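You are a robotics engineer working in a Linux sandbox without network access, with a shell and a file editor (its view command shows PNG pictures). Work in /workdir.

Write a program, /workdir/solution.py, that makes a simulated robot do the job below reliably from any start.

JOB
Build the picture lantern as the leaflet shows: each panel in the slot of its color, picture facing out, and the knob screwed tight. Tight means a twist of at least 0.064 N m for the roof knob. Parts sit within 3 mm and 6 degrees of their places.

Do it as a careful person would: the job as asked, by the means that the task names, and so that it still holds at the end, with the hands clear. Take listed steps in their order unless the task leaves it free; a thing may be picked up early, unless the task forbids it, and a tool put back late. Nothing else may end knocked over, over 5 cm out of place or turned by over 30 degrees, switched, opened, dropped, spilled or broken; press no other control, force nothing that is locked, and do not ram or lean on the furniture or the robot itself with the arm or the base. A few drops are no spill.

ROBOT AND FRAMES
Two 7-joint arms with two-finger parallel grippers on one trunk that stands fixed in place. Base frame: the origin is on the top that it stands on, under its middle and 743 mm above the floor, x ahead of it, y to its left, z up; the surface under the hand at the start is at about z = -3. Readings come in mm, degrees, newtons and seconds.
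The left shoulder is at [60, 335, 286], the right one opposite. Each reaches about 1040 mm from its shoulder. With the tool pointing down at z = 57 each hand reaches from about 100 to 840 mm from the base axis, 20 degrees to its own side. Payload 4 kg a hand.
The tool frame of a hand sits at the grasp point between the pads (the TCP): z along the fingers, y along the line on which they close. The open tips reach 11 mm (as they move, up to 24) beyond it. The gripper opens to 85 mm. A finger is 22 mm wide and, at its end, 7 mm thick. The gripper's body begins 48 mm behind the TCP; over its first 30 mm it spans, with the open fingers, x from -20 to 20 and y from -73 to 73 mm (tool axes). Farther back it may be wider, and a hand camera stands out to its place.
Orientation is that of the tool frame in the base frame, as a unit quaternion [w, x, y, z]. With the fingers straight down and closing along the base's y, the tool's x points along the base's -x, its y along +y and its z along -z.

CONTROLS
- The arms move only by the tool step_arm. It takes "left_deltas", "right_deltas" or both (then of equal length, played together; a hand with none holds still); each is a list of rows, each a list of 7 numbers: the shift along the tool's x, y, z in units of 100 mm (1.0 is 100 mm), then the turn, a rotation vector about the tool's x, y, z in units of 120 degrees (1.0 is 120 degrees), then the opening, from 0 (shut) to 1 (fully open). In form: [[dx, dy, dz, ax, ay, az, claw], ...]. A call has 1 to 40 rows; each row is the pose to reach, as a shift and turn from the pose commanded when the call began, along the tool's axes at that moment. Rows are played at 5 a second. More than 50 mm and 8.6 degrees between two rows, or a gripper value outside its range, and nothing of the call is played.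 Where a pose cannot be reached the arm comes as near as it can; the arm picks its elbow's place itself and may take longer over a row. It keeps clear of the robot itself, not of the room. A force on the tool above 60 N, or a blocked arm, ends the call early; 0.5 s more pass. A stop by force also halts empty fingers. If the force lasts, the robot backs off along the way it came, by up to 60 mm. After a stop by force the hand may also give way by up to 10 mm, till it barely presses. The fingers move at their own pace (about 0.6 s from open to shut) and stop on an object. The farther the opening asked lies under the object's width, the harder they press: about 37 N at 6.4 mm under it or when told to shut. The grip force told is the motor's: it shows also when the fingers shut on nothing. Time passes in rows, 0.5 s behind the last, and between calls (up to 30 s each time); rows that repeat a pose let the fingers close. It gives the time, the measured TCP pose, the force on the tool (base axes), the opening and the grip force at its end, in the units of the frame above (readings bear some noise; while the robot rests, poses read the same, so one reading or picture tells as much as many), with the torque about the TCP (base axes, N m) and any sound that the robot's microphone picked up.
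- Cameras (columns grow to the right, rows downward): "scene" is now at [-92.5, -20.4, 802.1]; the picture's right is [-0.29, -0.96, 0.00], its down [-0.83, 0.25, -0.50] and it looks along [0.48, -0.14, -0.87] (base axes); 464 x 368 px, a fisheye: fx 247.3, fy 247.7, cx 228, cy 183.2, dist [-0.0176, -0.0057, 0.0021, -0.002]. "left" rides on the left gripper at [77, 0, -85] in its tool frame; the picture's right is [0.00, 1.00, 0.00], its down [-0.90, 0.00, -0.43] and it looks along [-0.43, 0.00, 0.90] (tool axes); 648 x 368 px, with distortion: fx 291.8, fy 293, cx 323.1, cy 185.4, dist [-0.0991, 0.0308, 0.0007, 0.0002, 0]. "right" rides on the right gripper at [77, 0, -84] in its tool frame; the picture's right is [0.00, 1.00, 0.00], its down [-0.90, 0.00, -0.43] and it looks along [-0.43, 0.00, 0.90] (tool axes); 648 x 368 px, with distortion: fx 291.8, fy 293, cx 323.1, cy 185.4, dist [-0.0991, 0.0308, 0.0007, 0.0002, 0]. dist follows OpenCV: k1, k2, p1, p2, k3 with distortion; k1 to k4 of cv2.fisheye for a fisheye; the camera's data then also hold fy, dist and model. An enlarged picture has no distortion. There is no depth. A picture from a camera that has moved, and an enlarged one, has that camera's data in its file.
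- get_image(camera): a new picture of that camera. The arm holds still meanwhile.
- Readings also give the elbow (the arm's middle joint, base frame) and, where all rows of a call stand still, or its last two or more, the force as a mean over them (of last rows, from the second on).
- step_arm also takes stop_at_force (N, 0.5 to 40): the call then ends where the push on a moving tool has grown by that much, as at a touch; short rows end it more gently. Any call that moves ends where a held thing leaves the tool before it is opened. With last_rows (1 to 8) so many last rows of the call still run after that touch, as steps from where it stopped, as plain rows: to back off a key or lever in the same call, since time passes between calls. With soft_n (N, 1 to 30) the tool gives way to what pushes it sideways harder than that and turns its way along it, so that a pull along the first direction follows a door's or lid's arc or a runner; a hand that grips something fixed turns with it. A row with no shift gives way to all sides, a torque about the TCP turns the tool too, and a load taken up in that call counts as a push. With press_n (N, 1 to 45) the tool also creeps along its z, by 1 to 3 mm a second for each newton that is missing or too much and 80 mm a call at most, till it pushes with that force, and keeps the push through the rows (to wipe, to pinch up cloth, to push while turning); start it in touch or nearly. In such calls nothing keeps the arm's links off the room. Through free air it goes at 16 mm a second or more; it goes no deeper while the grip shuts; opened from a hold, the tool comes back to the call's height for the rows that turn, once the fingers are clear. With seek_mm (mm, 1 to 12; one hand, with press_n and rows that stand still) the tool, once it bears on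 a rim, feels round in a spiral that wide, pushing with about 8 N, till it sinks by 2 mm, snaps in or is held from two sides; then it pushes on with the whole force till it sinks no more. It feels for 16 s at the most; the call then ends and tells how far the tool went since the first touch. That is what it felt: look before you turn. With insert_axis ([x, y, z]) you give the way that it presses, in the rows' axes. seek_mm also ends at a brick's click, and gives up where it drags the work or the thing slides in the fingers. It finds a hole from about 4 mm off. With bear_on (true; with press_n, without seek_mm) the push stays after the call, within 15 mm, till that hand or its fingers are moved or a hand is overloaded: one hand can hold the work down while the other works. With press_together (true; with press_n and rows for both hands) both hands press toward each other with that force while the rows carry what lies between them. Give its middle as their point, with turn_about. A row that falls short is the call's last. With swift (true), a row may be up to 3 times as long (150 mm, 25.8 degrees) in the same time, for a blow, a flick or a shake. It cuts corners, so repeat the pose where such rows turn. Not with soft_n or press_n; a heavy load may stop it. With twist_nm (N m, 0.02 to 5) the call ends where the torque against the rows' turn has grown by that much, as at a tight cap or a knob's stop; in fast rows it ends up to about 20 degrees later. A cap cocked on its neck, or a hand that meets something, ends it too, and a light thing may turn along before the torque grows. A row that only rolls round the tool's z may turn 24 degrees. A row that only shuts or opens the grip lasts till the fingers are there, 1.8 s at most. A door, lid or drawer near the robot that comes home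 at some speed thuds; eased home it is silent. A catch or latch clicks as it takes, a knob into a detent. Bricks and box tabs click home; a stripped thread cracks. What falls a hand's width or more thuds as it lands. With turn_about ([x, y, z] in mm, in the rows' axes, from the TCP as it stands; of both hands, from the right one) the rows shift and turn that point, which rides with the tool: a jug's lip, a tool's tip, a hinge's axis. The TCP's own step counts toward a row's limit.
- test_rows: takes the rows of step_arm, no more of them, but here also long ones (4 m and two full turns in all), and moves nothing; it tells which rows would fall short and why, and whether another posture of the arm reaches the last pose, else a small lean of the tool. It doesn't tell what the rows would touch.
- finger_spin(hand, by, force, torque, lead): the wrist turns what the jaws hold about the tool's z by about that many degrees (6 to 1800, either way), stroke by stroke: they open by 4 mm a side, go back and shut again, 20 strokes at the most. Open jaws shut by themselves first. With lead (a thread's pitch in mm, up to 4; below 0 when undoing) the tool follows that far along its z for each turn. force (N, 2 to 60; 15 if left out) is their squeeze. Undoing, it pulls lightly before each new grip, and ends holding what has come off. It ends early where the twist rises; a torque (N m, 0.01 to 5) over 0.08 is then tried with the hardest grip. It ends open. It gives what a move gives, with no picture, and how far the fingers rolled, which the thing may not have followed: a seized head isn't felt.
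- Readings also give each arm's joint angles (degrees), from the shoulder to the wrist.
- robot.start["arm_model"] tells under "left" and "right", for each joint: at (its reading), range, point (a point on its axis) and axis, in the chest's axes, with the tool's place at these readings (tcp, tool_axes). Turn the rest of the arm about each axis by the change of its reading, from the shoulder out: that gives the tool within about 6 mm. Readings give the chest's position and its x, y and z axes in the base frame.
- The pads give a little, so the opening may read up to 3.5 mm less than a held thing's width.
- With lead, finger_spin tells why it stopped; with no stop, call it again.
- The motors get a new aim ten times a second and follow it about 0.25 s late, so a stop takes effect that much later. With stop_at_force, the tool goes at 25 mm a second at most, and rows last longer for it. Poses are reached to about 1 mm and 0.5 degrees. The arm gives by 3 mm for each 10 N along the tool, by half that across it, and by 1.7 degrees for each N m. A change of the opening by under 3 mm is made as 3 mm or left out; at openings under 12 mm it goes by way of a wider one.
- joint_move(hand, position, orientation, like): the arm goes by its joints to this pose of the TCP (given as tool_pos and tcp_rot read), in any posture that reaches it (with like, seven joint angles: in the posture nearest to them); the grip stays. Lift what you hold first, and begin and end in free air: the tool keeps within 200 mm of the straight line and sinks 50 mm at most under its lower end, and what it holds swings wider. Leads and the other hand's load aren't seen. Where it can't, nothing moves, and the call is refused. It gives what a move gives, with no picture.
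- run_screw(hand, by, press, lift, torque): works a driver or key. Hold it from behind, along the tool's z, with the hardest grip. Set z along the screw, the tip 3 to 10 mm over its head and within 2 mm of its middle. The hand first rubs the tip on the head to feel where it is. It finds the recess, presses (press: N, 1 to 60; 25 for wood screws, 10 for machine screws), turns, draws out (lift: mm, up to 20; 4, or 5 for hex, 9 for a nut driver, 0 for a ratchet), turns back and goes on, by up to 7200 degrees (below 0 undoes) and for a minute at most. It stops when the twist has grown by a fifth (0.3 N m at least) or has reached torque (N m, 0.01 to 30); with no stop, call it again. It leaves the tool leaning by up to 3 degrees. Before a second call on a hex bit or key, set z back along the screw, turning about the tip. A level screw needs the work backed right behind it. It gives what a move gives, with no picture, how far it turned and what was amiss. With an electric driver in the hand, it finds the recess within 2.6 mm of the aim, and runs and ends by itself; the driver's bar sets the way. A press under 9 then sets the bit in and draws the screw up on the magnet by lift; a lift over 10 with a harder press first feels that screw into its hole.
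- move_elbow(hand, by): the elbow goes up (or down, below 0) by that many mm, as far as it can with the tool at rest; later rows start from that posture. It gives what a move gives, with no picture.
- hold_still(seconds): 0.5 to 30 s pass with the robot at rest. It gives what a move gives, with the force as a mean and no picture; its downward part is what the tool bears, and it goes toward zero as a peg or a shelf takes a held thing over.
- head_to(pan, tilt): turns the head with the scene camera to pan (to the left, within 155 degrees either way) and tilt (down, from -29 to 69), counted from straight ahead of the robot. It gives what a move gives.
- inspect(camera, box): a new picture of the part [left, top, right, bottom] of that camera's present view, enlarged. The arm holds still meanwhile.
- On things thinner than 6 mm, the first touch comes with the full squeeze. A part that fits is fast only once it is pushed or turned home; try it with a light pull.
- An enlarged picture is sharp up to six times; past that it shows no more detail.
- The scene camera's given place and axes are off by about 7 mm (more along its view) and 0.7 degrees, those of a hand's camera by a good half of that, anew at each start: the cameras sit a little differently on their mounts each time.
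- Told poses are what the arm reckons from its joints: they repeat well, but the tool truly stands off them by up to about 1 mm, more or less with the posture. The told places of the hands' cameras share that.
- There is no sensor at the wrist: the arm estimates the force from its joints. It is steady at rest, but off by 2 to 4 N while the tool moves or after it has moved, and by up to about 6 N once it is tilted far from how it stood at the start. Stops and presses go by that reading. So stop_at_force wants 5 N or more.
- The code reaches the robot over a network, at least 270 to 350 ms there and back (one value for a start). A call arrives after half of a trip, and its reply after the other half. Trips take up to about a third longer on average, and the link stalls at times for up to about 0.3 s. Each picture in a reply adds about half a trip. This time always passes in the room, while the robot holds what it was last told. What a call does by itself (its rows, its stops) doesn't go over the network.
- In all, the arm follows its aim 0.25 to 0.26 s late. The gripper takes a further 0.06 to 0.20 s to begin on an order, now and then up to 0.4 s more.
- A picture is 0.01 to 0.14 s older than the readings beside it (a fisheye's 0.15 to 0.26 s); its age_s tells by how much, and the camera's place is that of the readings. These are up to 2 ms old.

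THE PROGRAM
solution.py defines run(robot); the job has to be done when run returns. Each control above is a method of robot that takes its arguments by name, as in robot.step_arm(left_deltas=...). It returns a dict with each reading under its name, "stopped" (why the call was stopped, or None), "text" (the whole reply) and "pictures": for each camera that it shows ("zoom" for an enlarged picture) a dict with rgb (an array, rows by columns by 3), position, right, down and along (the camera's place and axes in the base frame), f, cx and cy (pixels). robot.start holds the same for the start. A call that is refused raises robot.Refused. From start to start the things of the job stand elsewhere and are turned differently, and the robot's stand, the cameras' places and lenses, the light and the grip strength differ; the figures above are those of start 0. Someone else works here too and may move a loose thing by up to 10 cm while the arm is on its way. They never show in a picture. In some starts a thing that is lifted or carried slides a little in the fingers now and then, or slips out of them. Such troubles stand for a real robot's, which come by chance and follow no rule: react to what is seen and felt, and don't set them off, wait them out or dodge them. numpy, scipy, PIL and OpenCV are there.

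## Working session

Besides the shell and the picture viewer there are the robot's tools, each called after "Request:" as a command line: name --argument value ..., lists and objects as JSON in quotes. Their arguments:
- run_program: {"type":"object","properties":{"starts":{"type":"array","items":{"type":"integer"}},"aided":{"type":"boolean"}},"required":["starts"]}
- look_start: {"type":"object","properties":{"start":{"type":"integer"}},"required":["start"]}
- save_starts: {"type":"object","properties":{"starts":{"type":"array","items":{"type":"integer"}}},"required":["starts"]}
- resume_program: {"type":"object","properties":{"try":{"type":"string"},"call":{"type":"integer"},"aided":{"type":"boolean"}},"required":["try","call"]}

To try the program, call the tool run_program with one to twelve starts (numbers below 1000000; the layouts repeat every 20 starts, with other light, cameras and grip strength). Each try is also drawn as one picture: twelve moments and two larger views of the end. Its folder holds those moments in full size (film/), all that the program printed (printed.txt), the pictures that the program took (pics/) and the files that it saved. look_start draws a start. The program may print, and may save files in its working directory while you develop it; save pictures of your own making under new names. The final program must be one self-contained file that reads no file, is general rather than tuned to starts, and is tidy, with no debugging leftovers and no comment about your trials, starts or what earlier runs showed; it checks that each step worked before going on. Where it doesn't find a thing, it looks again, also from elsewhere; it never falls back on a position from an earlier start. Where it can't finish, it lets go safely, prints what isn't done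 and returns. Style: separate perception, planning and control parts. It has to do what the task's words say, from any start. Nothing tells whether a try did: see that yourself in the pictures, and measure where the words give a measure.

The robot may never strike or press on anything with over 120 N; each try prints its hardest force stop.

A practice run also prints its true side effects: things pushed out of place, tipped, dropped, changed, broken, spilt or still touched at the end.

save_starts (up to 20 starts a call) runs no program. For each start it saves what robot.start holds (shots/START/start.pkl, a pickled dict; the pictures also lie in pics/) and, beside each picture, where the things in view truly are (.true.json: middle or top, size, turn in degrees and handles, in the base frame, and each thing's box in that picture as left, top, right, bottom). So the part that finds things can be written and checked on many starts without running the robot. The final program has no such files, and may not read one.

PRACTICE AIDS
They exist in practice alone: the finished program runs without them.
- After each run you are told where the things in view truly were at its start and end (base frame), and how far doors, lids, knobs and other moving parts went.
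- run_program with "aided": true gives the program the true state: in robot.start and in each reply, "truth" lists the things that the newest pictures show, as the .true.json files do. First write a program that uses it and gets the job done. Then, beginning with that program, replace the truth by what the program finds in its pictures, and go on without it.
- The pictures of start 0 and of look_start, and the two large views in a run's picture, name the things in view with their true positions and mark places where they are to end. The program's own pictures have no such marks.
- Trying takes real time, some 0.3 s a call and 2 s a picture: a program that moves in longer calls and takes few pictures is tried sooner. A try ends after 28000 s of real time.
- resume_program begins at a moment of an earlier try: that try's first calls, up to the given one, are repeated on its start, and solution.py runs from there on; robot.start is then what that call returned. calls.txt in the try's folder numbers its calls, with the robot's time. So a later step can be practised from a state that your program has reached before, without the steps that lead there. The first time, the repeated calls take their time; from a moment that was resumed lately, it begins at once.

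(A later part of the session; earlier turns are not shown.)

Request:
run_program --starts '[59,76,78,80,81,82,83,84,85,86]'

```text
start 59: the program ran to its end; ended at 1037 s after 464 calls; force stops 0; side effects: lantern light broken; picture: runs/035_start59/film.png
truly, at the start (base frame, mm): tulip panel middle [402.0, 31.0, 46.0], turned -83.0 degrees; sun panel middle [364.0, 344.0, 46.0], turned -83.0 degrees; leaf panel middle [377.0, 239.0, 46.0], turned -83.0 degrees; snowflake panel middle [415.0, -73.0, 46.0], turned -83.0 degrees; battery tea light middle [167.0, 275.0, 20.0], turned 73.0 degrees; lantern roof middle [210.0, -12.0, 31.0], turned 8.0 degrees; roof knob middle [255.0, -103.0, 18.0], turned 62.0 degrees; yellow t-shirt middle [397.0, 576.0, 31.0], its own corners (two of the hem, then the upper outer ends) [[411.0, 512.0, -1.0], [401.0, 560.0, -1.0], [492.0, 622.0, -1.0], [331.0, 514.0, -1.0]], the middle of its top edge [400.0, 656.0, -1.0], 19% lying open; lantern leaflet middle [580.0, 151.0, 130.0], turned -86.0 degrees; lantern base middle [272.0, 121.0, 15.0], turned -83.0 degrees; lantern board middle [322.0, 127.0, 8.0], turned -83.0 degrees; folded yellow t-shirt middle [520.0, -294.0, 37.0], turned -82.0 degrees; folded yellow t-shirt middle [532.0, -300.0, 16.0], turned -84.0 degrees; shirts board middle [520.0, -297.0, 2.0], turned -83.0 degrees
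truly, at the end (base frame, mm): tulip panel middle [235.0, 117.0, 50.0], turned -84.0 degrees; sun panel middle [275.0, 83.0, 50.0], turned 6.0 degrees; leaf panel middle [309.0, 124.0, 50.0], turned 96.0 degrees; lantern roof middle [271.0, 120.0, 107.0], turned 6.0 degrees; roof knob middle [271.0, 120.0, 138.0], turned 96.0 degrees; yellow t-shirt middle [397.0, 576.0, 31.0], its own corners (two of the hem, then the upper outer ends) [[411.0, 512.0, -1.0], [401.0, 560.0, -1.0], [492.0, 622.0, -1.0], [331.0, 514.0, -1.0]], the middle of its top edge [400.0, 656.0, -1.0], 19% lying open; folded yellow t-shirt middle [520.0, -294.0, 37.0], turned -82.0 degrees; folded yellow t-shirt middle [532.0, -300.0, 16.0], turned -84.0 degrees; shirts board middle [520.0, -297.0, 2.0], turned -83.0 degrees; lantern leaflet middle [580.0, 151.0, 130.0], turned -86.0 degrees

start 76: the program ran to its end; ended at 1084 s after 453 calls; force stops 0; side effects: none; picture: runs/035_start76/film.png
truly, at the start (base frame, mm): tulip panel middle [343.0, -197.0, 43.0], turned -96.0 degrees; sun panel middle [375.0, 116.0, 43.0], turned -96.0 degrees; leaf panel middle [364.0, 12.0, 43.0], turned -96.0 degrees; snowflake panel middle [332.0, -301.0, 43.0], turned -96.0 degrees; battery tea light middle [256.0, 138.0, 22.0], turned -82.0 degrees; lantern roof middle [128.0, -215.0, 27.0], turned -109.0 degrees; roof knob middle [242.0, -172.0, 15.0], turned -69.0 degrees; lantern leaflet middle [588.0, 15.0, 128.0], turned -94.0 degrees; folded yellow t-shirt middle [386.0, -540.0, 34.0], turned -95.0 degrees; lantern board middle [286.0, -85.0, 5.0], turned -96.0 degrees; folded yellow t-shirt middle [396.0, -549.0, 13.0], turned -97.0 degrees; lantern base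 middle [236.0, -80.0, 12.0], turned -96.0 degrees; shirts board middle [384.0, -543.0, -1.0], turned -96.0 degrees; yellow t-shirt middle [459.0, 336.0, 29.0], its own corners (two of the hem, then the upper outer ends) [[459.0, 270.0, -3.0], [459.0, 319.0, -3.0], [561.0, 359.0, -4.0], [381.0, 290.0, -4.0]], the middle of its top edge [480.0, 413.0, -3.0], 19% lying open
truly, at the end (base frame, mm): tulip panel middle [199.0, -76.0, 47.0], turned -97.0 degrees; sun panel middle [232.0, -117.0, 47.0], turned -7.0 degrees; leaf panel middle [273.0, -84.0, 47.0], turned 83.0 degrees; snowflake panel middle [241.0, -43.0, 47.0], turned 173.0 degrees; battery tea light middle [237.0, -81.0, 35.0], turned -100.0 degrees; lantern roof middle [236.0, -80.0, 105.0], turned 173.0 degrees; roof knob middle [236.0, -80.0, 136.0], turned -67.0 degrees; folded yellow t-shirt middle [386.0, -540.0, 34.0], turned -95.0 degrees; folded yellow t-shirt middle [396.0, -549.0, 13.0], turned -97.0 degrees; yellow t-shirt middle [459.0, 336.0, 29.0], its own corners (two of the hem, then the upper outer ends) [[459.0, 270.0, -3.0], [459.0, 319.0, -3.0], [561.0, 359.0, -4.0], [381.0, 290.0, -4.0]], the middle of its top edge [480.0, 413.0, -3.0], 19% lying open; shirts board middle [384.0, -543.0, -1.0], turned -96.0 degrees

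start 78: the program ran to its end; ended at 1322 s after 566 calls; force stops 0; side effects: none; picture: runs/035_start78/film.png
truly, at the start (base frame, mm): tulip panel middle [378.0, -1.0, 40.0], turned -87.0 degrees; sun panel middle [362.0, 313.0, 40.0], turned -87.0 degrees; leaf panel middle [367.0, 209.0, 40.0], turned -87.0 degrees; snowflake panel middle [384.0, -106.0, 40.0], turned -87.0 degrees; battery tea light middle [209.0, 298.0, 18.0], turned -29.0 degrees; lantern roof middle [251.0, -81.0, 26.0], turned -2.0 degrees; yellow t-shirt middle [411.0, 543.0, 25.0], its own corners (two of the hem, then the upper outer ends) [[421.0, 478.0, -7.0], [414.0, 526.0, -7.0], [509.0, 582.0, -7.0], [341.0, 486.0, -7.0]], the middle of its top edge [420.0, 622.0, -6.0], 19% lying open; lantern leaflet middle [578.0, 72.0, 125.0], turned -90.0 degrees; lantern board middle [305.0, 100.0, 2.0], turned -87.0 degrees; lantern base middle [255.0, 98.0, 9.0], turned -87.0 degrees; folded yellow t-shirt middle [474.0, -333.0, 31.0], turned -86.0 degrees
truly, at the end (base frame, mm): tulip panel middle [218.0, 96.0, 44.0], turned -88.0 degrees; sun panel middle [256.0, 60.0, 44.0], turned 2.0 degrees; lantern roof middle [255.0, 98.0, 101.0], turned 2.0 degrees; roof knob middle [255.0, 98.0, 132.0], turned 65.0 degrees; yellow t-shirt middle [411.0, 543.0, 25.0], its own corners (two of the hem, then the upper outer ends) [[421.0, 478.0, -7.0], [414.0, 526.0, -7.0], [509.0, 582.0, -7.0], [341.0, 486.0, -7.0]], the middle of its top edge [420.0, 622.0, -6.0], 19% lying open; folded yellow t-shirt middle [474.0, -333.0, 31.0], turned -86.0 degrees; folded yellow t-shirt middle [485.0, -340.0, 10.0], turned -88.0 degrees; shirts board middle [473.0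, -337.0, -4.0], turned -87.0 degrees
Trying again: the tea light has moved.
Trying again: the knob is not where it should be.

start 80: the program ran to its end; ended at 1004 s after 431 calls; force stops 0; side effects: none; picture: runs/035_start80/film.png
truly, at the start (base frame, mm): tulip panel middle [405.0, -151.0, 43.0], turned -91.0 degrees; sun panel middle [411.0, 164.0, 43.0], turned -91.0 degrees; leaf panel middle [409.0, 59.0, 43.0], turned -91.0 degrees; snowflake panel middle [403.0, -256.0, 43.0], turned -91.0 degrees; battery tea light middle [305.0, 162.0, 21.0], turned -108.0 degrees; lantern roof middle [206.0, -219.0, 28.0], turned -164.0 degrees; roof knob middle [311.0, -136.0, 15.0], turned -159.0 degrees; lantern leaflet middle [624.0, -12.0, 127.0], turned -95.0 degrees; yellow t-shirt middle [476.0, 390.0, 28.0], its own corners (two of the hem, then the upper outer ends) [[481.0, 324.0, -4.0], [477.0, 373.0, -4.0], [576.0, 422.0, -4.0], [402.0, 337.0, -4.0]], the middle of its top edge [490.0, 468.0, -4.0], 19% lying open; lantern board middle [339.0, -45.0, 5.0], turned -91.0 degrees; lantern base middle [289.0, -44.0, 12.0], turned -91.0 degrees; folded yellow t-shirt middle [477.0, -489.0, 34.0], turned -90.0 degrees; folded yellow t-shirt middle [488.0, -497.0, 13.0], turned -92.0 degrees; shirts board middle [476.0, -492.0, -1.0], turned -91.0 degrees
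truly, at the end (base frame, mm): tulip panel middle [252.0, -42.0, 47.0], turned -92.0 degrees; sun panel middle [288.0, -81.0, 47.0], turned -2.0 degrees; leaf panel middle [326.0, -45.0, 47.0], turned 88.0 degrees; battery tea light middle [289.0, -44.0, 34.0], turned -133.0 degrees; lantern roof middle [289.0, -44.0, 104.0], turned 178.0 degrees; roof knob middle [289.0, -44.0, 135.0], turned 178.0 degrees; folded yellow t-shirt middle [477.0, -489.0, 34.0], turned -90.0 degrees; yellow t-shirt middle [476.0, 390.0, 28.0], its own corners (two of the hem, then the upper outer ends) [[481.0, 324.0, -4.0], [477.0, 373.0, -4.0], [576.0, 422.0, -4.0], [402.0, 337.0, -4.0]], the middle of its top edge [490.0, 468.0, -4.0], 19% lying open; folded yellow t-shirt middle [488.0, -497.0, 13.0], turned -92.0 degrees; shirts board middle [476.0, -492.0, -1.0], turned -91.0 degrees

start 81: the program ran to its end; ended at 1320 s after 579 calls; force stops 0; side effects: none; picture: runs/035_start81/film.png
truly, at the start (base frame, mm): tulip panel middle [360.0, -32.0, 45.0], turned -93.0 degrees; sun panel middle [377.0, 283.0, 45.0], turned -93.0 degrees; leaf panel middle [372.0, 178.0, 45.0], turned -93.0 degrees; snowflake panel middle [354.0, -137.0, 45.0], turned -93.0 degrees; battery tea light middle [245.0, 301.0, 23.0], turned 66.0 degrees; lantern roof middle [196.0, -56.0, 31.0], turned -150.0 degrees; roof knob middle [145.0, -202.0, 9.0], turned -42.0 degrees; yellow t-shirt middle [450.0, 506.0, 30.0], its own corners (two of the hem, then the upper outer ends) [[453.0, 440.0, -2.0], [451.0, 489.0, -2.0], [552.0, 534.0, -2.0], [375.0, 456.0, -2.0]], the middle of its top edge [468.0, 584.0, -2.0], 19% lying open; lantern leaflet middle [571.0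, 51.0, 129.0], turned -99.0 degrees; lantern board middle [298.0, 77.0, 7.0], turned -93.0 degrees; lantern base middle [248.0, 79.0, 14.0], turned -93.0 degrees; folded yellow t-shirt middle [420.0, -372.0, 36.0], turned -92.0 degrees; folded yellow t-shirt middle [430.0, -381.0, 15.0], turned -94.0 degrees; shirts board middle [419.0, -376.0, 1.0], turned -93.0 degrees
truly, at the end (base frame, mm): tulip panel middle [211.0, 82.0, 49.0], turned -94.0 degrees; sun panel middle [246.0, 42.0, 49.0], turned -4.0 degrees; leaf panel middle [285.0, 77.0, 49.0], turned 86.0 degrees; lantern roof middle [248.0, 79.0, 106.0], turned -94.0 degrees; roof knob middle [248.0, 79.0, 137.0], turned -48.0 degrees; yellow t-shirt middle [450.0, 506.0, 30.0], its own corners (two of the hem, then the upper outer ends) [[453.0, 440.0, -2.0], [451.0, 489.0, -2.0], [552.0, 534.0, -2.0], [375.0, 456.0, -2.0]], the middle of its top edge [468.0, 584.0, -2.0], 19% lying open; folded yellow t-shirt middle [420.0, -372.0, 36.0], turned -92.0 degrees; folded yellow t-shirt middle [430.0, -381.0, 15.0], turned -94.0 degrees; shirts board middle [419.0, -376.0, 1.0], turned -93.0 degrees
Trying again: the blue panel slipped out of the fingers.
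Trying again: the blue panel slipped out of the fingers.
Trying again: the knob has moved.

start 82: the program ran to its end; ended at 1046 s after 452 calls; force stops 0; side effects: none; picture: runs/035_start82/film.png
truly, at the start (base frame, mm): tulip panel middle [406.0, -70.0, 48.0], turned -87.0 degrees; sun panel middle [389.0, 244.0, 48.0], turned -87.0 degrees; leaf panel middle [394.0, 139.0, 48.0], turned -87.0 degrees; snowflake panel middle [412.0, -175.0, 48.0], turned -87.0 degrees; battery tea light middle [238.0, 146.0, 26.0], turned -141.0 degrees; lantern roof middle [251.0, -90.0, 34.0], turned 17.0 degrees; roof knob middle [317.0, -238.0, 20.0], turned 171.0 degrees; folded yellow t-shirt middle [503.0, -402.0, 39.0], turned -86.0 degrees; folded yellow t-shirt middle [514.0, -409.0, 18.0], turned -88.0 degrees; shirts board middle [502.0, -405.0, 4.0], turned -87.0 degrees; lantern leaflet middle [618.0, 126.0, 132.0], turned -90.0 degrees; lantern board middle [332.0, 31.0, 10.0], turned -87.0 degrees; lantern base middle [282.0, 28.0, 17.0], turned -87.0 degrees; yellow t-shirt middle [437.0, 474.0, 33.0], its own corners (two of the hem, then the upper outer ends) [[447.0, 409.0, 1.0], [440.0, 457.0, 1.0], [534.0, 514.0, 1.0], [367.0, 416.0, 1.0]], the middle of its top edge [446.0, 553.0, 1.0], 19% lying open
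truly, at the end (base frame, mm): tulip panel middle [245.0, 27.0, 52.0], turned -88.0 degrees; sun panel middle [283.0, -9.0, 52.0], turned 2.0 degrees; leaf panel middle [319.0, 30.0, 52.0], turned 92.0 degrees; snowflake panel middle [281.0, 65.0, 52.0], turned -178.0 degrees; lantern roof middle [283.0, 28.0, 109.0], turned 2.0 degrees; roof knob middle [283.0, 28.0, 140.0], turned 142.0 degrees; yellow t-shirt middle [437.0, 474.0, 33.0], its own corners (two of the hem, then the upper outer ends) [[447.0, 409.0, 1.0], [440.0, 457.0, 1.0], [534.0, 514.0, 1.0], [367.0, 416.0, 1.0]], the middle of its top edge [446.0, 553.0, 1.0], 19% lying open; folded yellow t-shirt middle [503.0, -402.0, 39.0], turned -86.0 degrees; folded yellow t-shirt middle [514.0, -409.0, 18.0], turned -88.0 degrees; shirts board middle [502.0, -405.0, 4.0], turned -87.0 degrees

start 83: the program ran to its end; ended at 2954 s after 1178 calls; force stops 0; side effects: none; picture: runs/035_start83/film.png
truly, at the start (base frame, mm): tulip panel middle [355.0, -26.0, 38.0], turned -97.0 degrees; sun panel middle [393.0, 287.0, 38.0], turned -97.0 degrees; leaf panel middle [380.0, 183.0, 38.0], turned -97.0 degrees; snowflake panel middle [342.0, -130.0, 38.0], turned -97.0 degrees; battery tea light middle [194.0, 285.0, 14.0], turned -150.0 degrees; lantern roof middle [259.0, -23.0, 25.0], turned -110.0 degrees; roof knob middle [158.0, -144.0, 10.0], turned 176.0 degrees; lantern board middle [300.0, 87.0, 0.0], turned -97.0 degrees; lantern base middle [250.0, 93.0, 7.0], turned -97.0 degrees; lantern leaflet middle [599.0, 125.0, 123.0], turned -100.0 degrees; yellow t-shirt middle [481.0, 505.0, 23.0], its own corners (two of the hem, then the upper outer ends)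 [[479.0, 439.0, -9.0], [480.0, 488.0, -9.0], [584.0, 527.0, -9.0], [402.0, 460.0, -9.0]], the middle of its top edge [503.0, 581.0, -8.0], 19% lying open; folded yellow t-shirt middle [392.0, -369.0, 29.0], turned -96.0 degrees; folded yellow t-shirt middle [402.0, -378.0, 8.0], turned -98.0 degrees
truly, at the end (base frame, mm): tulip panel middle [213.0, 98.0, 42.0], turned -98.0 degrees; sun panel middle [245.0, 56.0, 42.0], turned -8.0 degrees; leaf panel middle [287.0, 87.0, 42.0], turned 82.0 degrees; snowflake panel middle [255.0, 129.0, 42.0], turned 172.0 degrees; lantern roof middle [251.0, 93.0, 100.0], turned 82.0 degrees; roof knob middle [251.0, 93.0, 130.0], turned 64.0 degrees; folded yellow t-shirt middle [394.0, -370.0, 29.0], turned -96.0 degrees; yellow t-shirt middle [481.0, 505.0, 23.0], its own corners (two of the hem, then the upper outer ends) [[479.0, 439.0, -9.0], [480.0, 488.0, -9.0], [584.0, 527.0, -9.0], [402.0, 460.0, -9.0]], the middle of its top edge [503.0, 581.0, -8.0], 19% lying open; folded yellow t-shirt middle [403.0, -379.0, 8.0], turned -98.0 degrees; shirts board middle [390.0, -373.0, -6.0], turned -97.0 degrees; lantern leaflet middle [599.0, 125.0, 123.0], turned -100.0 degrees
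Trying again: the knob does not run down its thread.
Trying again: the roof is not where it was.
Trying again: the roof is not where it was.
Lowering the knob where it is: the knob slipped out of the fingers.
Trying again: the right hand met something on its way to the roof.
Trying again: the right hand met something on its way to the roof.
Trying again: the right hand met something on its way to the roof.
Trying again: the right hand met something on its way to the roof.
Trying again: the right hand met something on its way to the roof.
Trying again: the right hand met something on its way to the roof.
Trying again: the roof slipped out of the fingers.
Trying again: the roof slipped out of the fingers.
Trying again: the knob has moved.
Trying again: the knob has moved.
Trying again: the knob has moved.
Trying again: the knob has moved.
Trying again: the knob has moved.
Trying again: the knob has moved.
Trying again: the right hand met something on its way to the knob.
Trying again: the knob has moved.
Trying again: the knob has moved.
Trying again: the knob has moved.
Trying again: the left hand was stopped: stopped in row 11 (left hand): the force on the tool changed by as much as was asked; the commanded pose now lies on the row's line, as far along as the tool got.
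Trying again: the knob has moved.
Trying again: the knob has moved.
Stopped: the knob could not be fitted. Not done: knob.

start 84: the program ran to its end; ended at 1005 s after 455 calls; force stops 0; side effects: none; picture: runs/035_start84/film.png
truly, at the start (base frame, mm): tulip panel middle [385.0, 37.0, 38.0], turned -84.0 degrees; sun panel middle [351.0, 350.0, 38.0], turned -84.0 degrees; leaf panel middle [362.0, 246.0, 38.0], turned -84.0 degrees; snowflake panel middle [397.0, -67.0, 38.0], turned -84.0 degrees; battery tea light middle [280.0, 415.0, 14.0], turned -131.0 degrees; lantern roof middle [230.0, 4.0, 25.0], turned 99.0 degrees; roof knob middle [203.0, -133.0, 6.0], turned -109.0 degrees; yellow t-shirt middle [386.0, 583.0, 24.0], its own corners (two of the hem, then the upper outer ends) [[400.0, 518.0, -8.0], [390.0, 566.0, -8.0], [482.0, 627.0, -9.0], [320.0, 521.0, -9.0]], the middle of its top edge [391.0, 662.0, -8.0], 19% lying open; lantern leaflet middle [574.0, 112.0, 123.0], turned -92.0 degrees; lantern board middle [306.0, 134.0, 0.0], turned -84.0 degrees; lantern base middle [257.0, 129.0, 7.0], turned -84.0 degrees; folded yellow t-shirt middle [500.0, -289.0, 29.0], turned -82.0 degrees; folded yellow t-shirt middle [512.0, -295.0, 8.0], turned -85.0 degrees; shirts board middle [499.0, -292.0, -6.0], turned -84.0 degrees
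truly, at the end (base frame, mm): tulip panel middle [219.0, 125.0, 42.0], turned -85.0 degrees; sun panel middle [260.0, 91.0, 42.0], turned 5.0 degrees; leaf panel middle [294.0, 132.0, 42.0], turned 95.0 degrees; battery tea light middle [257.0, 128.0, 30.0], turned -103.0 degrees; lantern roof middle [256.0, 129.0, 100.0], turned 95.0 degrees; roof knob middle [256.0, 129.0, 131.0], turned -25.0 degrees; yellow t-shirt middle [386.0, 583.0, 24.0], its own corners (two of the hem, then the upper outer ends) [[400.0, 518.0, -8.0], [390.0, 566.0, -8.0], [482.0, 627.0, -9.0], [320.0, 521.0, -9.0]], the middle of its top edge [391.0, 662.0, -8.0], 19% lying open; folded yellow t-shirt middle [500.0, -289.0, 29.0], turned -82.0 degrees; folded yellow t-shirt middle [512.0, -295.0, 8.0], turned -85.0 degrees; shirts board middle [499.0, -292.0, -6.0], turned -84.0 degrees

start 85: the program ran to its end; ended at 2924 s after 1279 calls; force stops 1, the hardest at 68 N; side effects: none; picture: runs/035_start85/film.png
truly, at the start (base frame, mm): tulip panel middle [355.0, -101.0, 44.0], turned -86.0 degrees; sun panel middle [331.0, 213.0, 44.0], turned -86.0 degrees; leaf panel middle [339.0, 108.0, 44.0], turned -86.0 degrees; snowflake panel middle [363.0, -206.0, 44.0], turned -86.0 degrees; battery tea light middle [192.0, 92.0, 22.0], turned 163.0 degrees; lantern roof middle [173.0, -167.0, 30.0], turned 175.0 degrees; roof knob middle [234.0, -255.0, 16.0], turned -41.0 degrees; folded yellow t-shirt middle [459.0, -431.0, 35.0], turned -84.0 degrees; folded yellow t-shirt middle [470.0, -438.0, 14.0], turned -87.0 degrees; shirts board middle [458.0, -435.0, 0.0], turned -86.0 degrees; lantern leaflet middle [536.0, -65.0, 128.0], turned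 -85.0 degrees; lantern board middle [279.0, -2.0, 6.0], turned -86.0 degrees; lantern base middle [229.0, -6.0, 13.0], turned -86.0 degrees; yellow t-shirt middle [374.0, 444.0, 29.0], its own corners (two of the hem, then the upper outer ends) [[385.0, 379.0, -3.0], [377.0, 427.0, -3.0], [470.0, 485.0, -3.0], [305.0, 384.0, -3.0]], the middle of its top edge [381.0, 523.0, -3.0], 19% lying open
truly, at the end (base frame, mm): tulip panel middle [192.0, -8.0, 47.0], turned -86.0 degrees; sun panel middle [232.0, -41.0, 48.0], turned 5.0 degrees; leaf panel middle [267.0, -3.0, 47.0], turned 94.0 degrees; snowflake panel middle [227.0, 32.0, 47.0], turned -176.0 degrees; lantern roof middle [230.0, -6.0, 105.0], turned -175.0 degrees; roof knob middle [230.0, -6.0, 136.0], turned -175.0 degrees; folded yellow t-shirt middle [457.0, -430.0, 35.0], turned -84.0 degrees; yellow t-shirt middle [374.0, 444.0, 29.0], its own corners (two of the hem, then the upper outer ends) [[385.0, 379.0, -3.0], [377.0, 427.0, -3.0], [470.0, 485.0, -3.0], [305.0, 384.0, -3.0]], the middle of its top edge [381.0, 523.0, -3.0], 19% lying open; folded yellow t-shirt middle [470.0, -438.0, 14.0], turned -87.0 degrees; shirts board middle [458.0, -435.0, 0.0], turned -86.0 degrees
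Trying again: the knob does not run down its thread.
Trying again: the roof is not where it was.
Lowering the knob where it is: the left hand fell short.
Trying again: the knob has moved.
Trying again: the knob has moved.
Trying again: the knob has moved.
Trying again: the knob has moved.
Trying again: the knob has moved.
Trying again: the knob has moved.
Trying again: the knob has moved.
Trying again: the knob has moved.
Trying again: the right hand was stopped: stopped in row 37 (right hand): the force on the tool changed by as much as was asked; the commanded pose now lies on the row's line, as far along as the tool got.
Trying again: the knob has moved.
Trying again: the right hand was stopped: stopped in row 23 (right hand): the force on the tool changed by as much as was asked; the commanded pose now lies on the row's line, as far along as the tool got.
Trying again: the knob has moved.
Trying again: the knob has moved.
Trying again: the knob has moved.
Stopped: the knob could not be fitted. Not done: knob.

start 86: the program ran to its end; ended at 1017 s after 444 calls; force stops 0; side effects: none; picture: runs/035_start86/film.png
truly, at the start (base frame, mm): tulip panel middle [363.0, -3.0, 47.0], turned -85.0 degrees; sun panel middle [334.0, 311.0, 47.0], turned -85.0 degrees; leaf panel middle [344.0, 207.0, 47.0], turned -85.0 degrees; snowflake panel middle [372.0, -107.0, 47.0], turned -85.0 degrees; battery tea light middle [229.0, 282.0, 25.0], turned -51.0 degrees; lantern roof middle [181.0, -28.0, 33.0], turned -165.0 degrees; roof knob middle [196.0, -141.0, 19.0], turned 17.0 degrees; lantern leaflet middle [549.0, 116.0, 131.0], turned -85.0 degrees; yellow t-shirt middle [374.0, 543.0, 32.0], its own corners (two of the hem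, then the upper outer ends) [[387.0, 478.0, 0.0], [378.0, 526.0, 0.0], [471.0, 585.0, 0.0], [307.0, 482.0, 0.0]], the middle of its top edge [380.0, 622.0, 0.0], 19% lying open; lantern board middle [286.0, 96.0, 9.0], turned -85.0 degrees; lantern base middle [236.0, 91.0, 16.0], turned -85.0 degrees; folded yellow t-shirt middle [471.0, -331.0, 38.0], turned -84.0 degrees; folded yellow t-shirt middle [482.0, -337.0, 17.0], turned -86.0 degrees; shirts board middle [470.0, -334.0, 3.0], turned -85.0 degrees
truly, at the end (base frame, mm): tulip panel middle [198.0, 89.0, 51.0], turned -86.0 degrees; sun panel middle [238.0, 54.0, 51.0], turned 4.0 degrees; leaf panel middle [273.0, 94.0, 51.0], turned 94.0 degrees; lantern roof middle [235.0, 92.0, 108.0], turned -176.0 degrees; roof knob middle [235.0, 92.0, 139.0], turned 3.0 degrees; yellow t-shirt middle [374.0, 543.0, 32.0], its own corners (two of the hem, then the upper outer ends) [[387.0, 478.0, 0.0], [378.0, 526.0, 0.0], [471.0, 585.0, 0.0], [307.0, 482.0, 0.0]], the middle of its top edge [380.0, 622.0, 0.0], 19% lying open; folded yellow t-shirt middle [471.0, -331.0, 38.0], turned -84.0 degrees; folded yellow t-shirt middle [482.0, -337.0, 17.0], turned -86.0 degrees; shirts board middle [470.0, -334.0, 3.0], turned -85.0 degrees; lantern leaflet middle [549.0, 116.0, 131.0], turned -85.0 degrees
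```

```bash
cd /workdir; ls runs/035_start59 runs/035_start59/film; ls runs/035_start59/pics | wc -l; sed -n 60,135p runs/035_start59/calls.txt | cut -c1-260
```

```text
runs/035_start59:
calls.txt
film
film.png
pics
printed.txt
solution.py

runs/035_start59/film:
00_0s.png
01_35s.png
02_66s.png
03_114s.png
04_171s.png
05_248s.png
06_311s.png
07_445s.png
08_620s.png
09_809s.png
10_904s.png
11_1037s.png
554
60 106.8 s inspect
61 107.3 s inspect
62 114.2 s inspect
63 114.9 s inspect
64 115.8 s inspect
65 116.7 s inspect
66 117.5 s inspect
67 124.6 s step_arm
68 125.6 s step_arm
69 126.0 s inspect
70 134.8 s step_arm
71 135.2 s inspect
72 142.9 s move_elbow
73 152.5 s step_arm
74 153.7 s step_arm
75 154.1 s inspect
76 157.4 s step_arm
77 159.6 s step_arm
78 161.0 s step_arm
79 165.2 s step_arm
80 167.1 s move_elbow
81 171.2 s step_arm
82 171.5 s inspect
83 172.0 s inspect
84 172.5 s inspect
85 177.0 s step_arm
86 177.3 s inspect
87 177.9 s inspect
88 178.3 s inspect
89 182.6 s step_arm
90 183.0 s inspect
91 183.5 s inspect
92 184.0 s inspect
93 188.0 s step_arm
94 188.4 s inspect
95 188.9 s inspect
96 189.4 s inspect
97 193.3 s step_arm
98 193.7 s inspect
99 194.2 s inspect
100 194.7 s inspect
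101 198.9 s step_arm
102 199.2 s inspect
103 199.7 s inspect
104 200.2 s inspect
105 204.2 s step_arm
106 204.5 s inspect
107 205.0 s inspect
108 205.5 s inspect
109 209.5 s step_arm
110 209.8 s inspect
111 210.4 s inspect
112 210.9 s inspect
113 214.6 s step_arm
114 215.0 s inspect
115 215.5 s inspect
116 216.0 s inspect
117 224.7 s step_arm
118 225.0 s inspect
119 225.5 s inspect
120 226.0 s inspect
121 230.1 s step_arm
122 231.9 s step_arm
123 232.2 s inspect
124 232.7 s inspect
125 233.3 s inspect
126 237.0 s move_elbow
127 241.1 s step_arm
128 247.6 s step_arm
129 248.6 s step_arm
130 248.9 s inspect
131 249.5 s inspect
132 250.0 s inspect
133 250.5 s inspect
134 251.1 s inspect
135 251.6 s inspect
```

View /workdir/runs/035_start59/film.png

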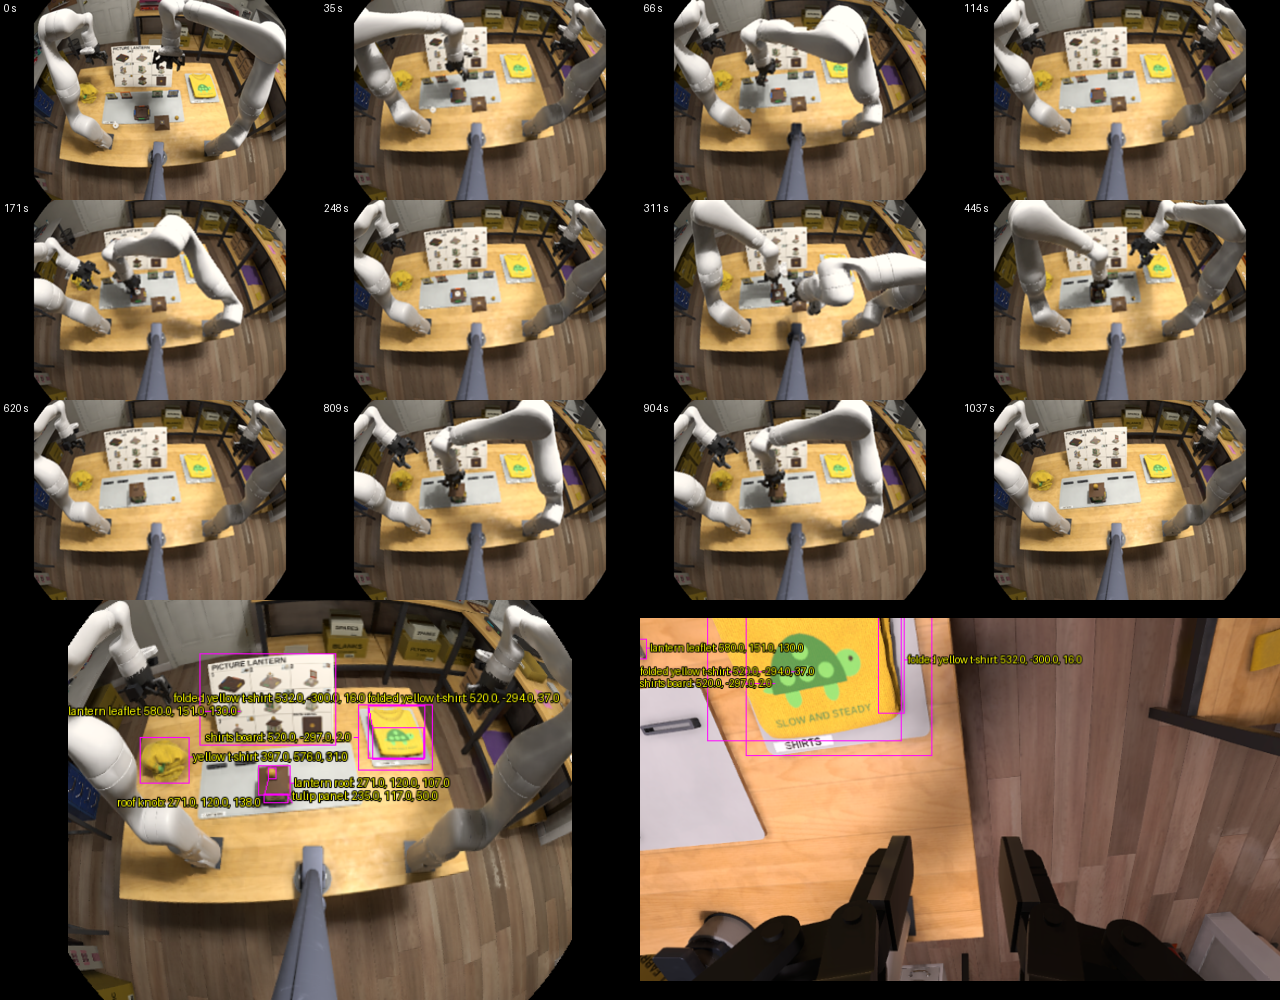

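```bash
cd /workdir && ls runs/035_start59/pics | grep png | sed -n 45,90p | tr '\n' ' '; cat dev/mont.py; cat dev/debug.py
```

```text
076_zoom.png 078_zoom.png 079_zoom.png 080_zoom.png 081_zoom.png 085_zoom.png 088_zoom.png 094_zoom.png 103_zoom.png 104_zoom.png 105_zoom.png 107_zoom.png 108_zoom.png 109_zoom.png 112_zoom.png 113_zoom.png 114_zoom.png 116_zoom.png 117_zoom.png 118_zoom.png 121_zoom.png 122_zoom.png 123_zoom.png 125_zoom.png 126_zoom.png 127_zoom.png 130_zoom.png 131_zoom.png 132_zoom.png 134_zoom.png 135_zoom.png 136_zoom.png 138_zoom.png 140_zoom.png 141_zoom.png 143_zoom.png 144_zoom.png 145_zoom.png 149_zoom.png 150_zoom.png 151_zoom.png 157_zoom.png 158_zoom.png 159_zoom.png 160_zoom.png 161_zoom.png import sys,cv2,numpy as np,os
def mont(files,out,cols=2,scale=1.0):
    ims=[cv2.imread(f) for f in files]
    ims=[cv2.resize(i,None,fx=scale,fy=scale,interpolation=cv2.INTER_CUBIC if scale>=1 else cv2.INTER_AREA) for i in ims]
    H=max(i.shape[0] for i in ims); W=max(i.shape[1] for i in ims)
    rows=(len(ims)+cols-1)//cols
    M=np.zeros((rows*H,cols*W,3),np.uint8)
    for k,(i,f) in enumerate(zip(ims,files)):
        cv2.putText(i,os.path.basename(f),(3,14),0,0.45,(0,0,255),1)
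        M[k//cols*H:k//cols*H+i.shape[0],k%cols*W:k%cols*W+i.shape[1]]=i
    cv2.imwrite(out,M); print(M.shape)
if __name__=='__main__':
    mont(sys.argv[3:],'/workdir/dev/v.png',int(sys.argv[1]),float(sys.argv[2]))


# ---- development logging ----
import time, pickle, traceback
np.set_printoptions(precision=2, suppress=True, linewidth=200, legacy='1.25')
_LOG = open('log.txt', 'w'); _N = [0]; _T = [0.0]; _TRUTH = {}; _B = [None]
_NAMES = {'base': 'lantern base', 'tea light': 'battery tea light', 'roof': 'lantern roof', 'knob': 'roof knob', 'green panel': 'tulip panel', 'yellow panel': 'sun panel', 'orange panel': 'leaf panel', 'blue panel': 'snowflake panel'}
def log(*a): print(f'[{_N[0]} {_T[0]:.0f}s]', *a, file=_LOG, flush=True)
def _ps(p): return 'None' if p is None else f"{p[:3,3].round(1)} yaw {heading(p[:3,0]):.1f} tilt {tilt(p):.1f}"
def _tr(part):
    t = _TRUTH.get(_NAMES.get(part.name))
    return '' if t is None or part.pose is None else f"| vs truth {(part.middle - t['centre']).round(1)} tilt {t['tilt']}"
class _Spy:
    def __init__(s, r): s.r = r; s.start = r.start; s.Refused = r.Refused
    def __getattr__(s, n):
        def f(**k):
            _N[0] += 1
            o = getattr(s.r, n)(**k)
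            _T[0] = o.get('time_s', _T[0])
            for t in o.get('truth', []): _TRUTH[t['name']] = t
            if o.get('stopped'): log('   STOP', n, o['stopped'].split(';')[0].replace('the force on the tool changed by as much as was asked', 'touch'))
            for line in o['text'].split('\n'):
                if 'sound' in line or 'heard' in line: log('   SOUND', line)
            if n in ('finger_spin', 'joint_move'): log('  ', n, o.get('fingers rolled'), np.round(o[k['hand'] + '_joint angles']).astype(int))
            return o
        return f
def _wrap(owner, name, after=None, before=None):
    g = globals(); f = getattr(owner, name) if owner else g[name]
    def w(*a, **k):
        if before: before(*a, **k)
        r = f(*a, **k)
        if after: after(r, *a, **k)
        return r
    setattr(owner, name, w) if owner else g.__setitem__(name, w)
_LAST = []
_wrap(Trouble, '__init__', lambda r, s, *a: log('   trouble:', *a))
_FITS = []
_wrap(View, '__init__', lambda r, v, *a: setattr(v, 'call', _N[0]))
def _shape_name(sh):
    return next((k for k, v in globals().items() if v is sh), None) or next(f'gripper({w})' for w in range(100) if gripper(w) is sh)
def _fit(r, part, starts, views, others, **k):
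    import sys
    _LAST.append(f'{r.edges:.2f}/{r.paint:.2f}')
    _FITS.append(dict(call=_N[0], part=part.name, by=sys._getframe(2).f_code.co_name, starts=starts, views=[(v.call, v.pose) for v in views], others=[(_shape_name(s), p) for s, p in others],
                      kw=k, pose=r.pose, edges=r.edges, paint=r.paint, truth=_TRUTH.get(_NAMES.get(part.name))))
_wrap(None, 'best_fit', _fit)
_wrap(Arm, 'set_opening', lambda r, a, o: log('  opening', round(o), a.width, a.tool[:3, 3].round(1), a.reading[a.side + '_force']))
_wrap(None, 'recognise', lambda r, part, *a, **k: part.name != 'base' and log('  recognise', part.name, _ps(r.pose), _LAST[-1]))
_wrap(None, 'picture_side', lambda r, *a: log('  picture_side', round(r, 3)))
_wrap(None, 'calibrate', lambda r, s, *a: log('calibrate', len(s), step_between(np.eye(4), r[0]), _ps(r[1])))
_wrap(Lookout, 'has_moved', lambda r, s, p: r and log('MOVED?', p.name, _LAST[-1], _tr(p)))
_wrap(Lookout, 'locate', lambda r, s, p: log('  locate', p.name, _ps(r)))
_wrap(Lookout, 'follow_base', lambda r, s, p: log('  follow_base', _ps(s.bench.base.pose), _LAST[-1], _tr(s.bench.base)))
_wrap(Lookout, 'aim', lambda r, s, a, p, *x: r or log('NO VIEWPOINT', a.side, p.name))
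_wrap(TransferPlanner, 'plan', lambda r, s, **k: r and log('plan', r.side, 'final', r.place.final, f'c{r.cost:.1f}', 'w', r.grip.width, r.grip.opening, 'pitch', round(lean(r.grip.tool)), 'leans', round(lean(s.part.pose @ r.grip.tool)), round(lean(r.place.pose @ r.grip.tool)), 'to', r.place.holder.name, _ps(r.place.pose)))
_wrap(Lookout, 'find_base', lambda r, s: log('head', step_between(np.eye(4), s.head.correction), 'turn', heading(s.bench.board_turn[:3, 0]), _tr(s.bench.base)))
_wrap(Lookout, 'examine', lambda r, s, p: log('examine', p.name, _ps(p.pose), _LAST[-1], _tr(p)))
_wrap(Lookout, 'confirm', lambda r, s, a, p: log('confirm', _ps(p.pose), _LAST[-1], _tr(p)))
def _rel(p, h):
    if p.seat and h is p.seat.holder:
        q = inv(p.seat.pose) @ p.pose; return np.r_[q[:3, 3], turn_vector(swing(UP, q[:3, 2]))[:2], wrap(heading(q[:3, 0]) * p.folds) / max(p.folds, 1)]
    return step_between(h.pose, p.pose)
_wrap(Lookout, 'measure', lambda r, s, p, h, *a, **k: log('  measure', p.name, _rel(p, h), _LAST[-2:], h.name, _ps(h.pose), (wrap(_TRUTH['roof knob']['yaw'] - _TRUTH['lantern roof']['yaw']) if 'roof knob' in _TRUTH and 'lantern roof' in _TRUTH and p.name in ('knob', 'roof') else '')))
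def _force(a): return f"F {np.array(a.reading[a.side + '_force'])} w {a.width}"
_wrap(Builder, 'guide', lambda r, s, a, p, poses, **k: log('  guide', len(poses), 'short', step_between(poses[-1], p.pose), _force(a)))
_wrap(Arm, 'travel', lambda r, a, t, *x, **k: log('  travel', a.side, t[:3, 3].round(), 'lean', round(lean(t)), np.round(a.joints).astype(int)))
def _save(tag):
    b = _B[0]
    pickle.dump(dict(poses={p.name: p.pose for p in [b.bench.base] + b.bench.parts}, corr={c.name: c.correction for c in [b.lookout.head] + [a.camera for a in b.arms.values()]},
                     pending=[p.name for p in b.pending], openings={h: a.opening for h, a in b.arms.items()}, start=b.robot.start, head=b.lookout.head.lens), open(f'state_{_N[0]}_{tag}.pkl', 'wb'))
_wrap(Builder, 'transfer', before=lambda s, p: (_B.__setitem__(0, s), log('=== transfer', p.name), _save(p.name.split()[0])))
_print = print
def print(*a, **k):
    _print(*a, **k)
    if 'file' not in k: log('PRINT', *a, _LAST[-2:])
_run = run
def run(robot):
    t0 = time.time()
    try: _run(_Spy(robot))
    except Exception: log(traceback.format_exc()); _print('CRASH')
    finally: pickle.dump(_FITS, open('fits.pkl', 'wb')); log('real time', round(time.time() - t0), 'cpu', round(time.process_time()))
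```

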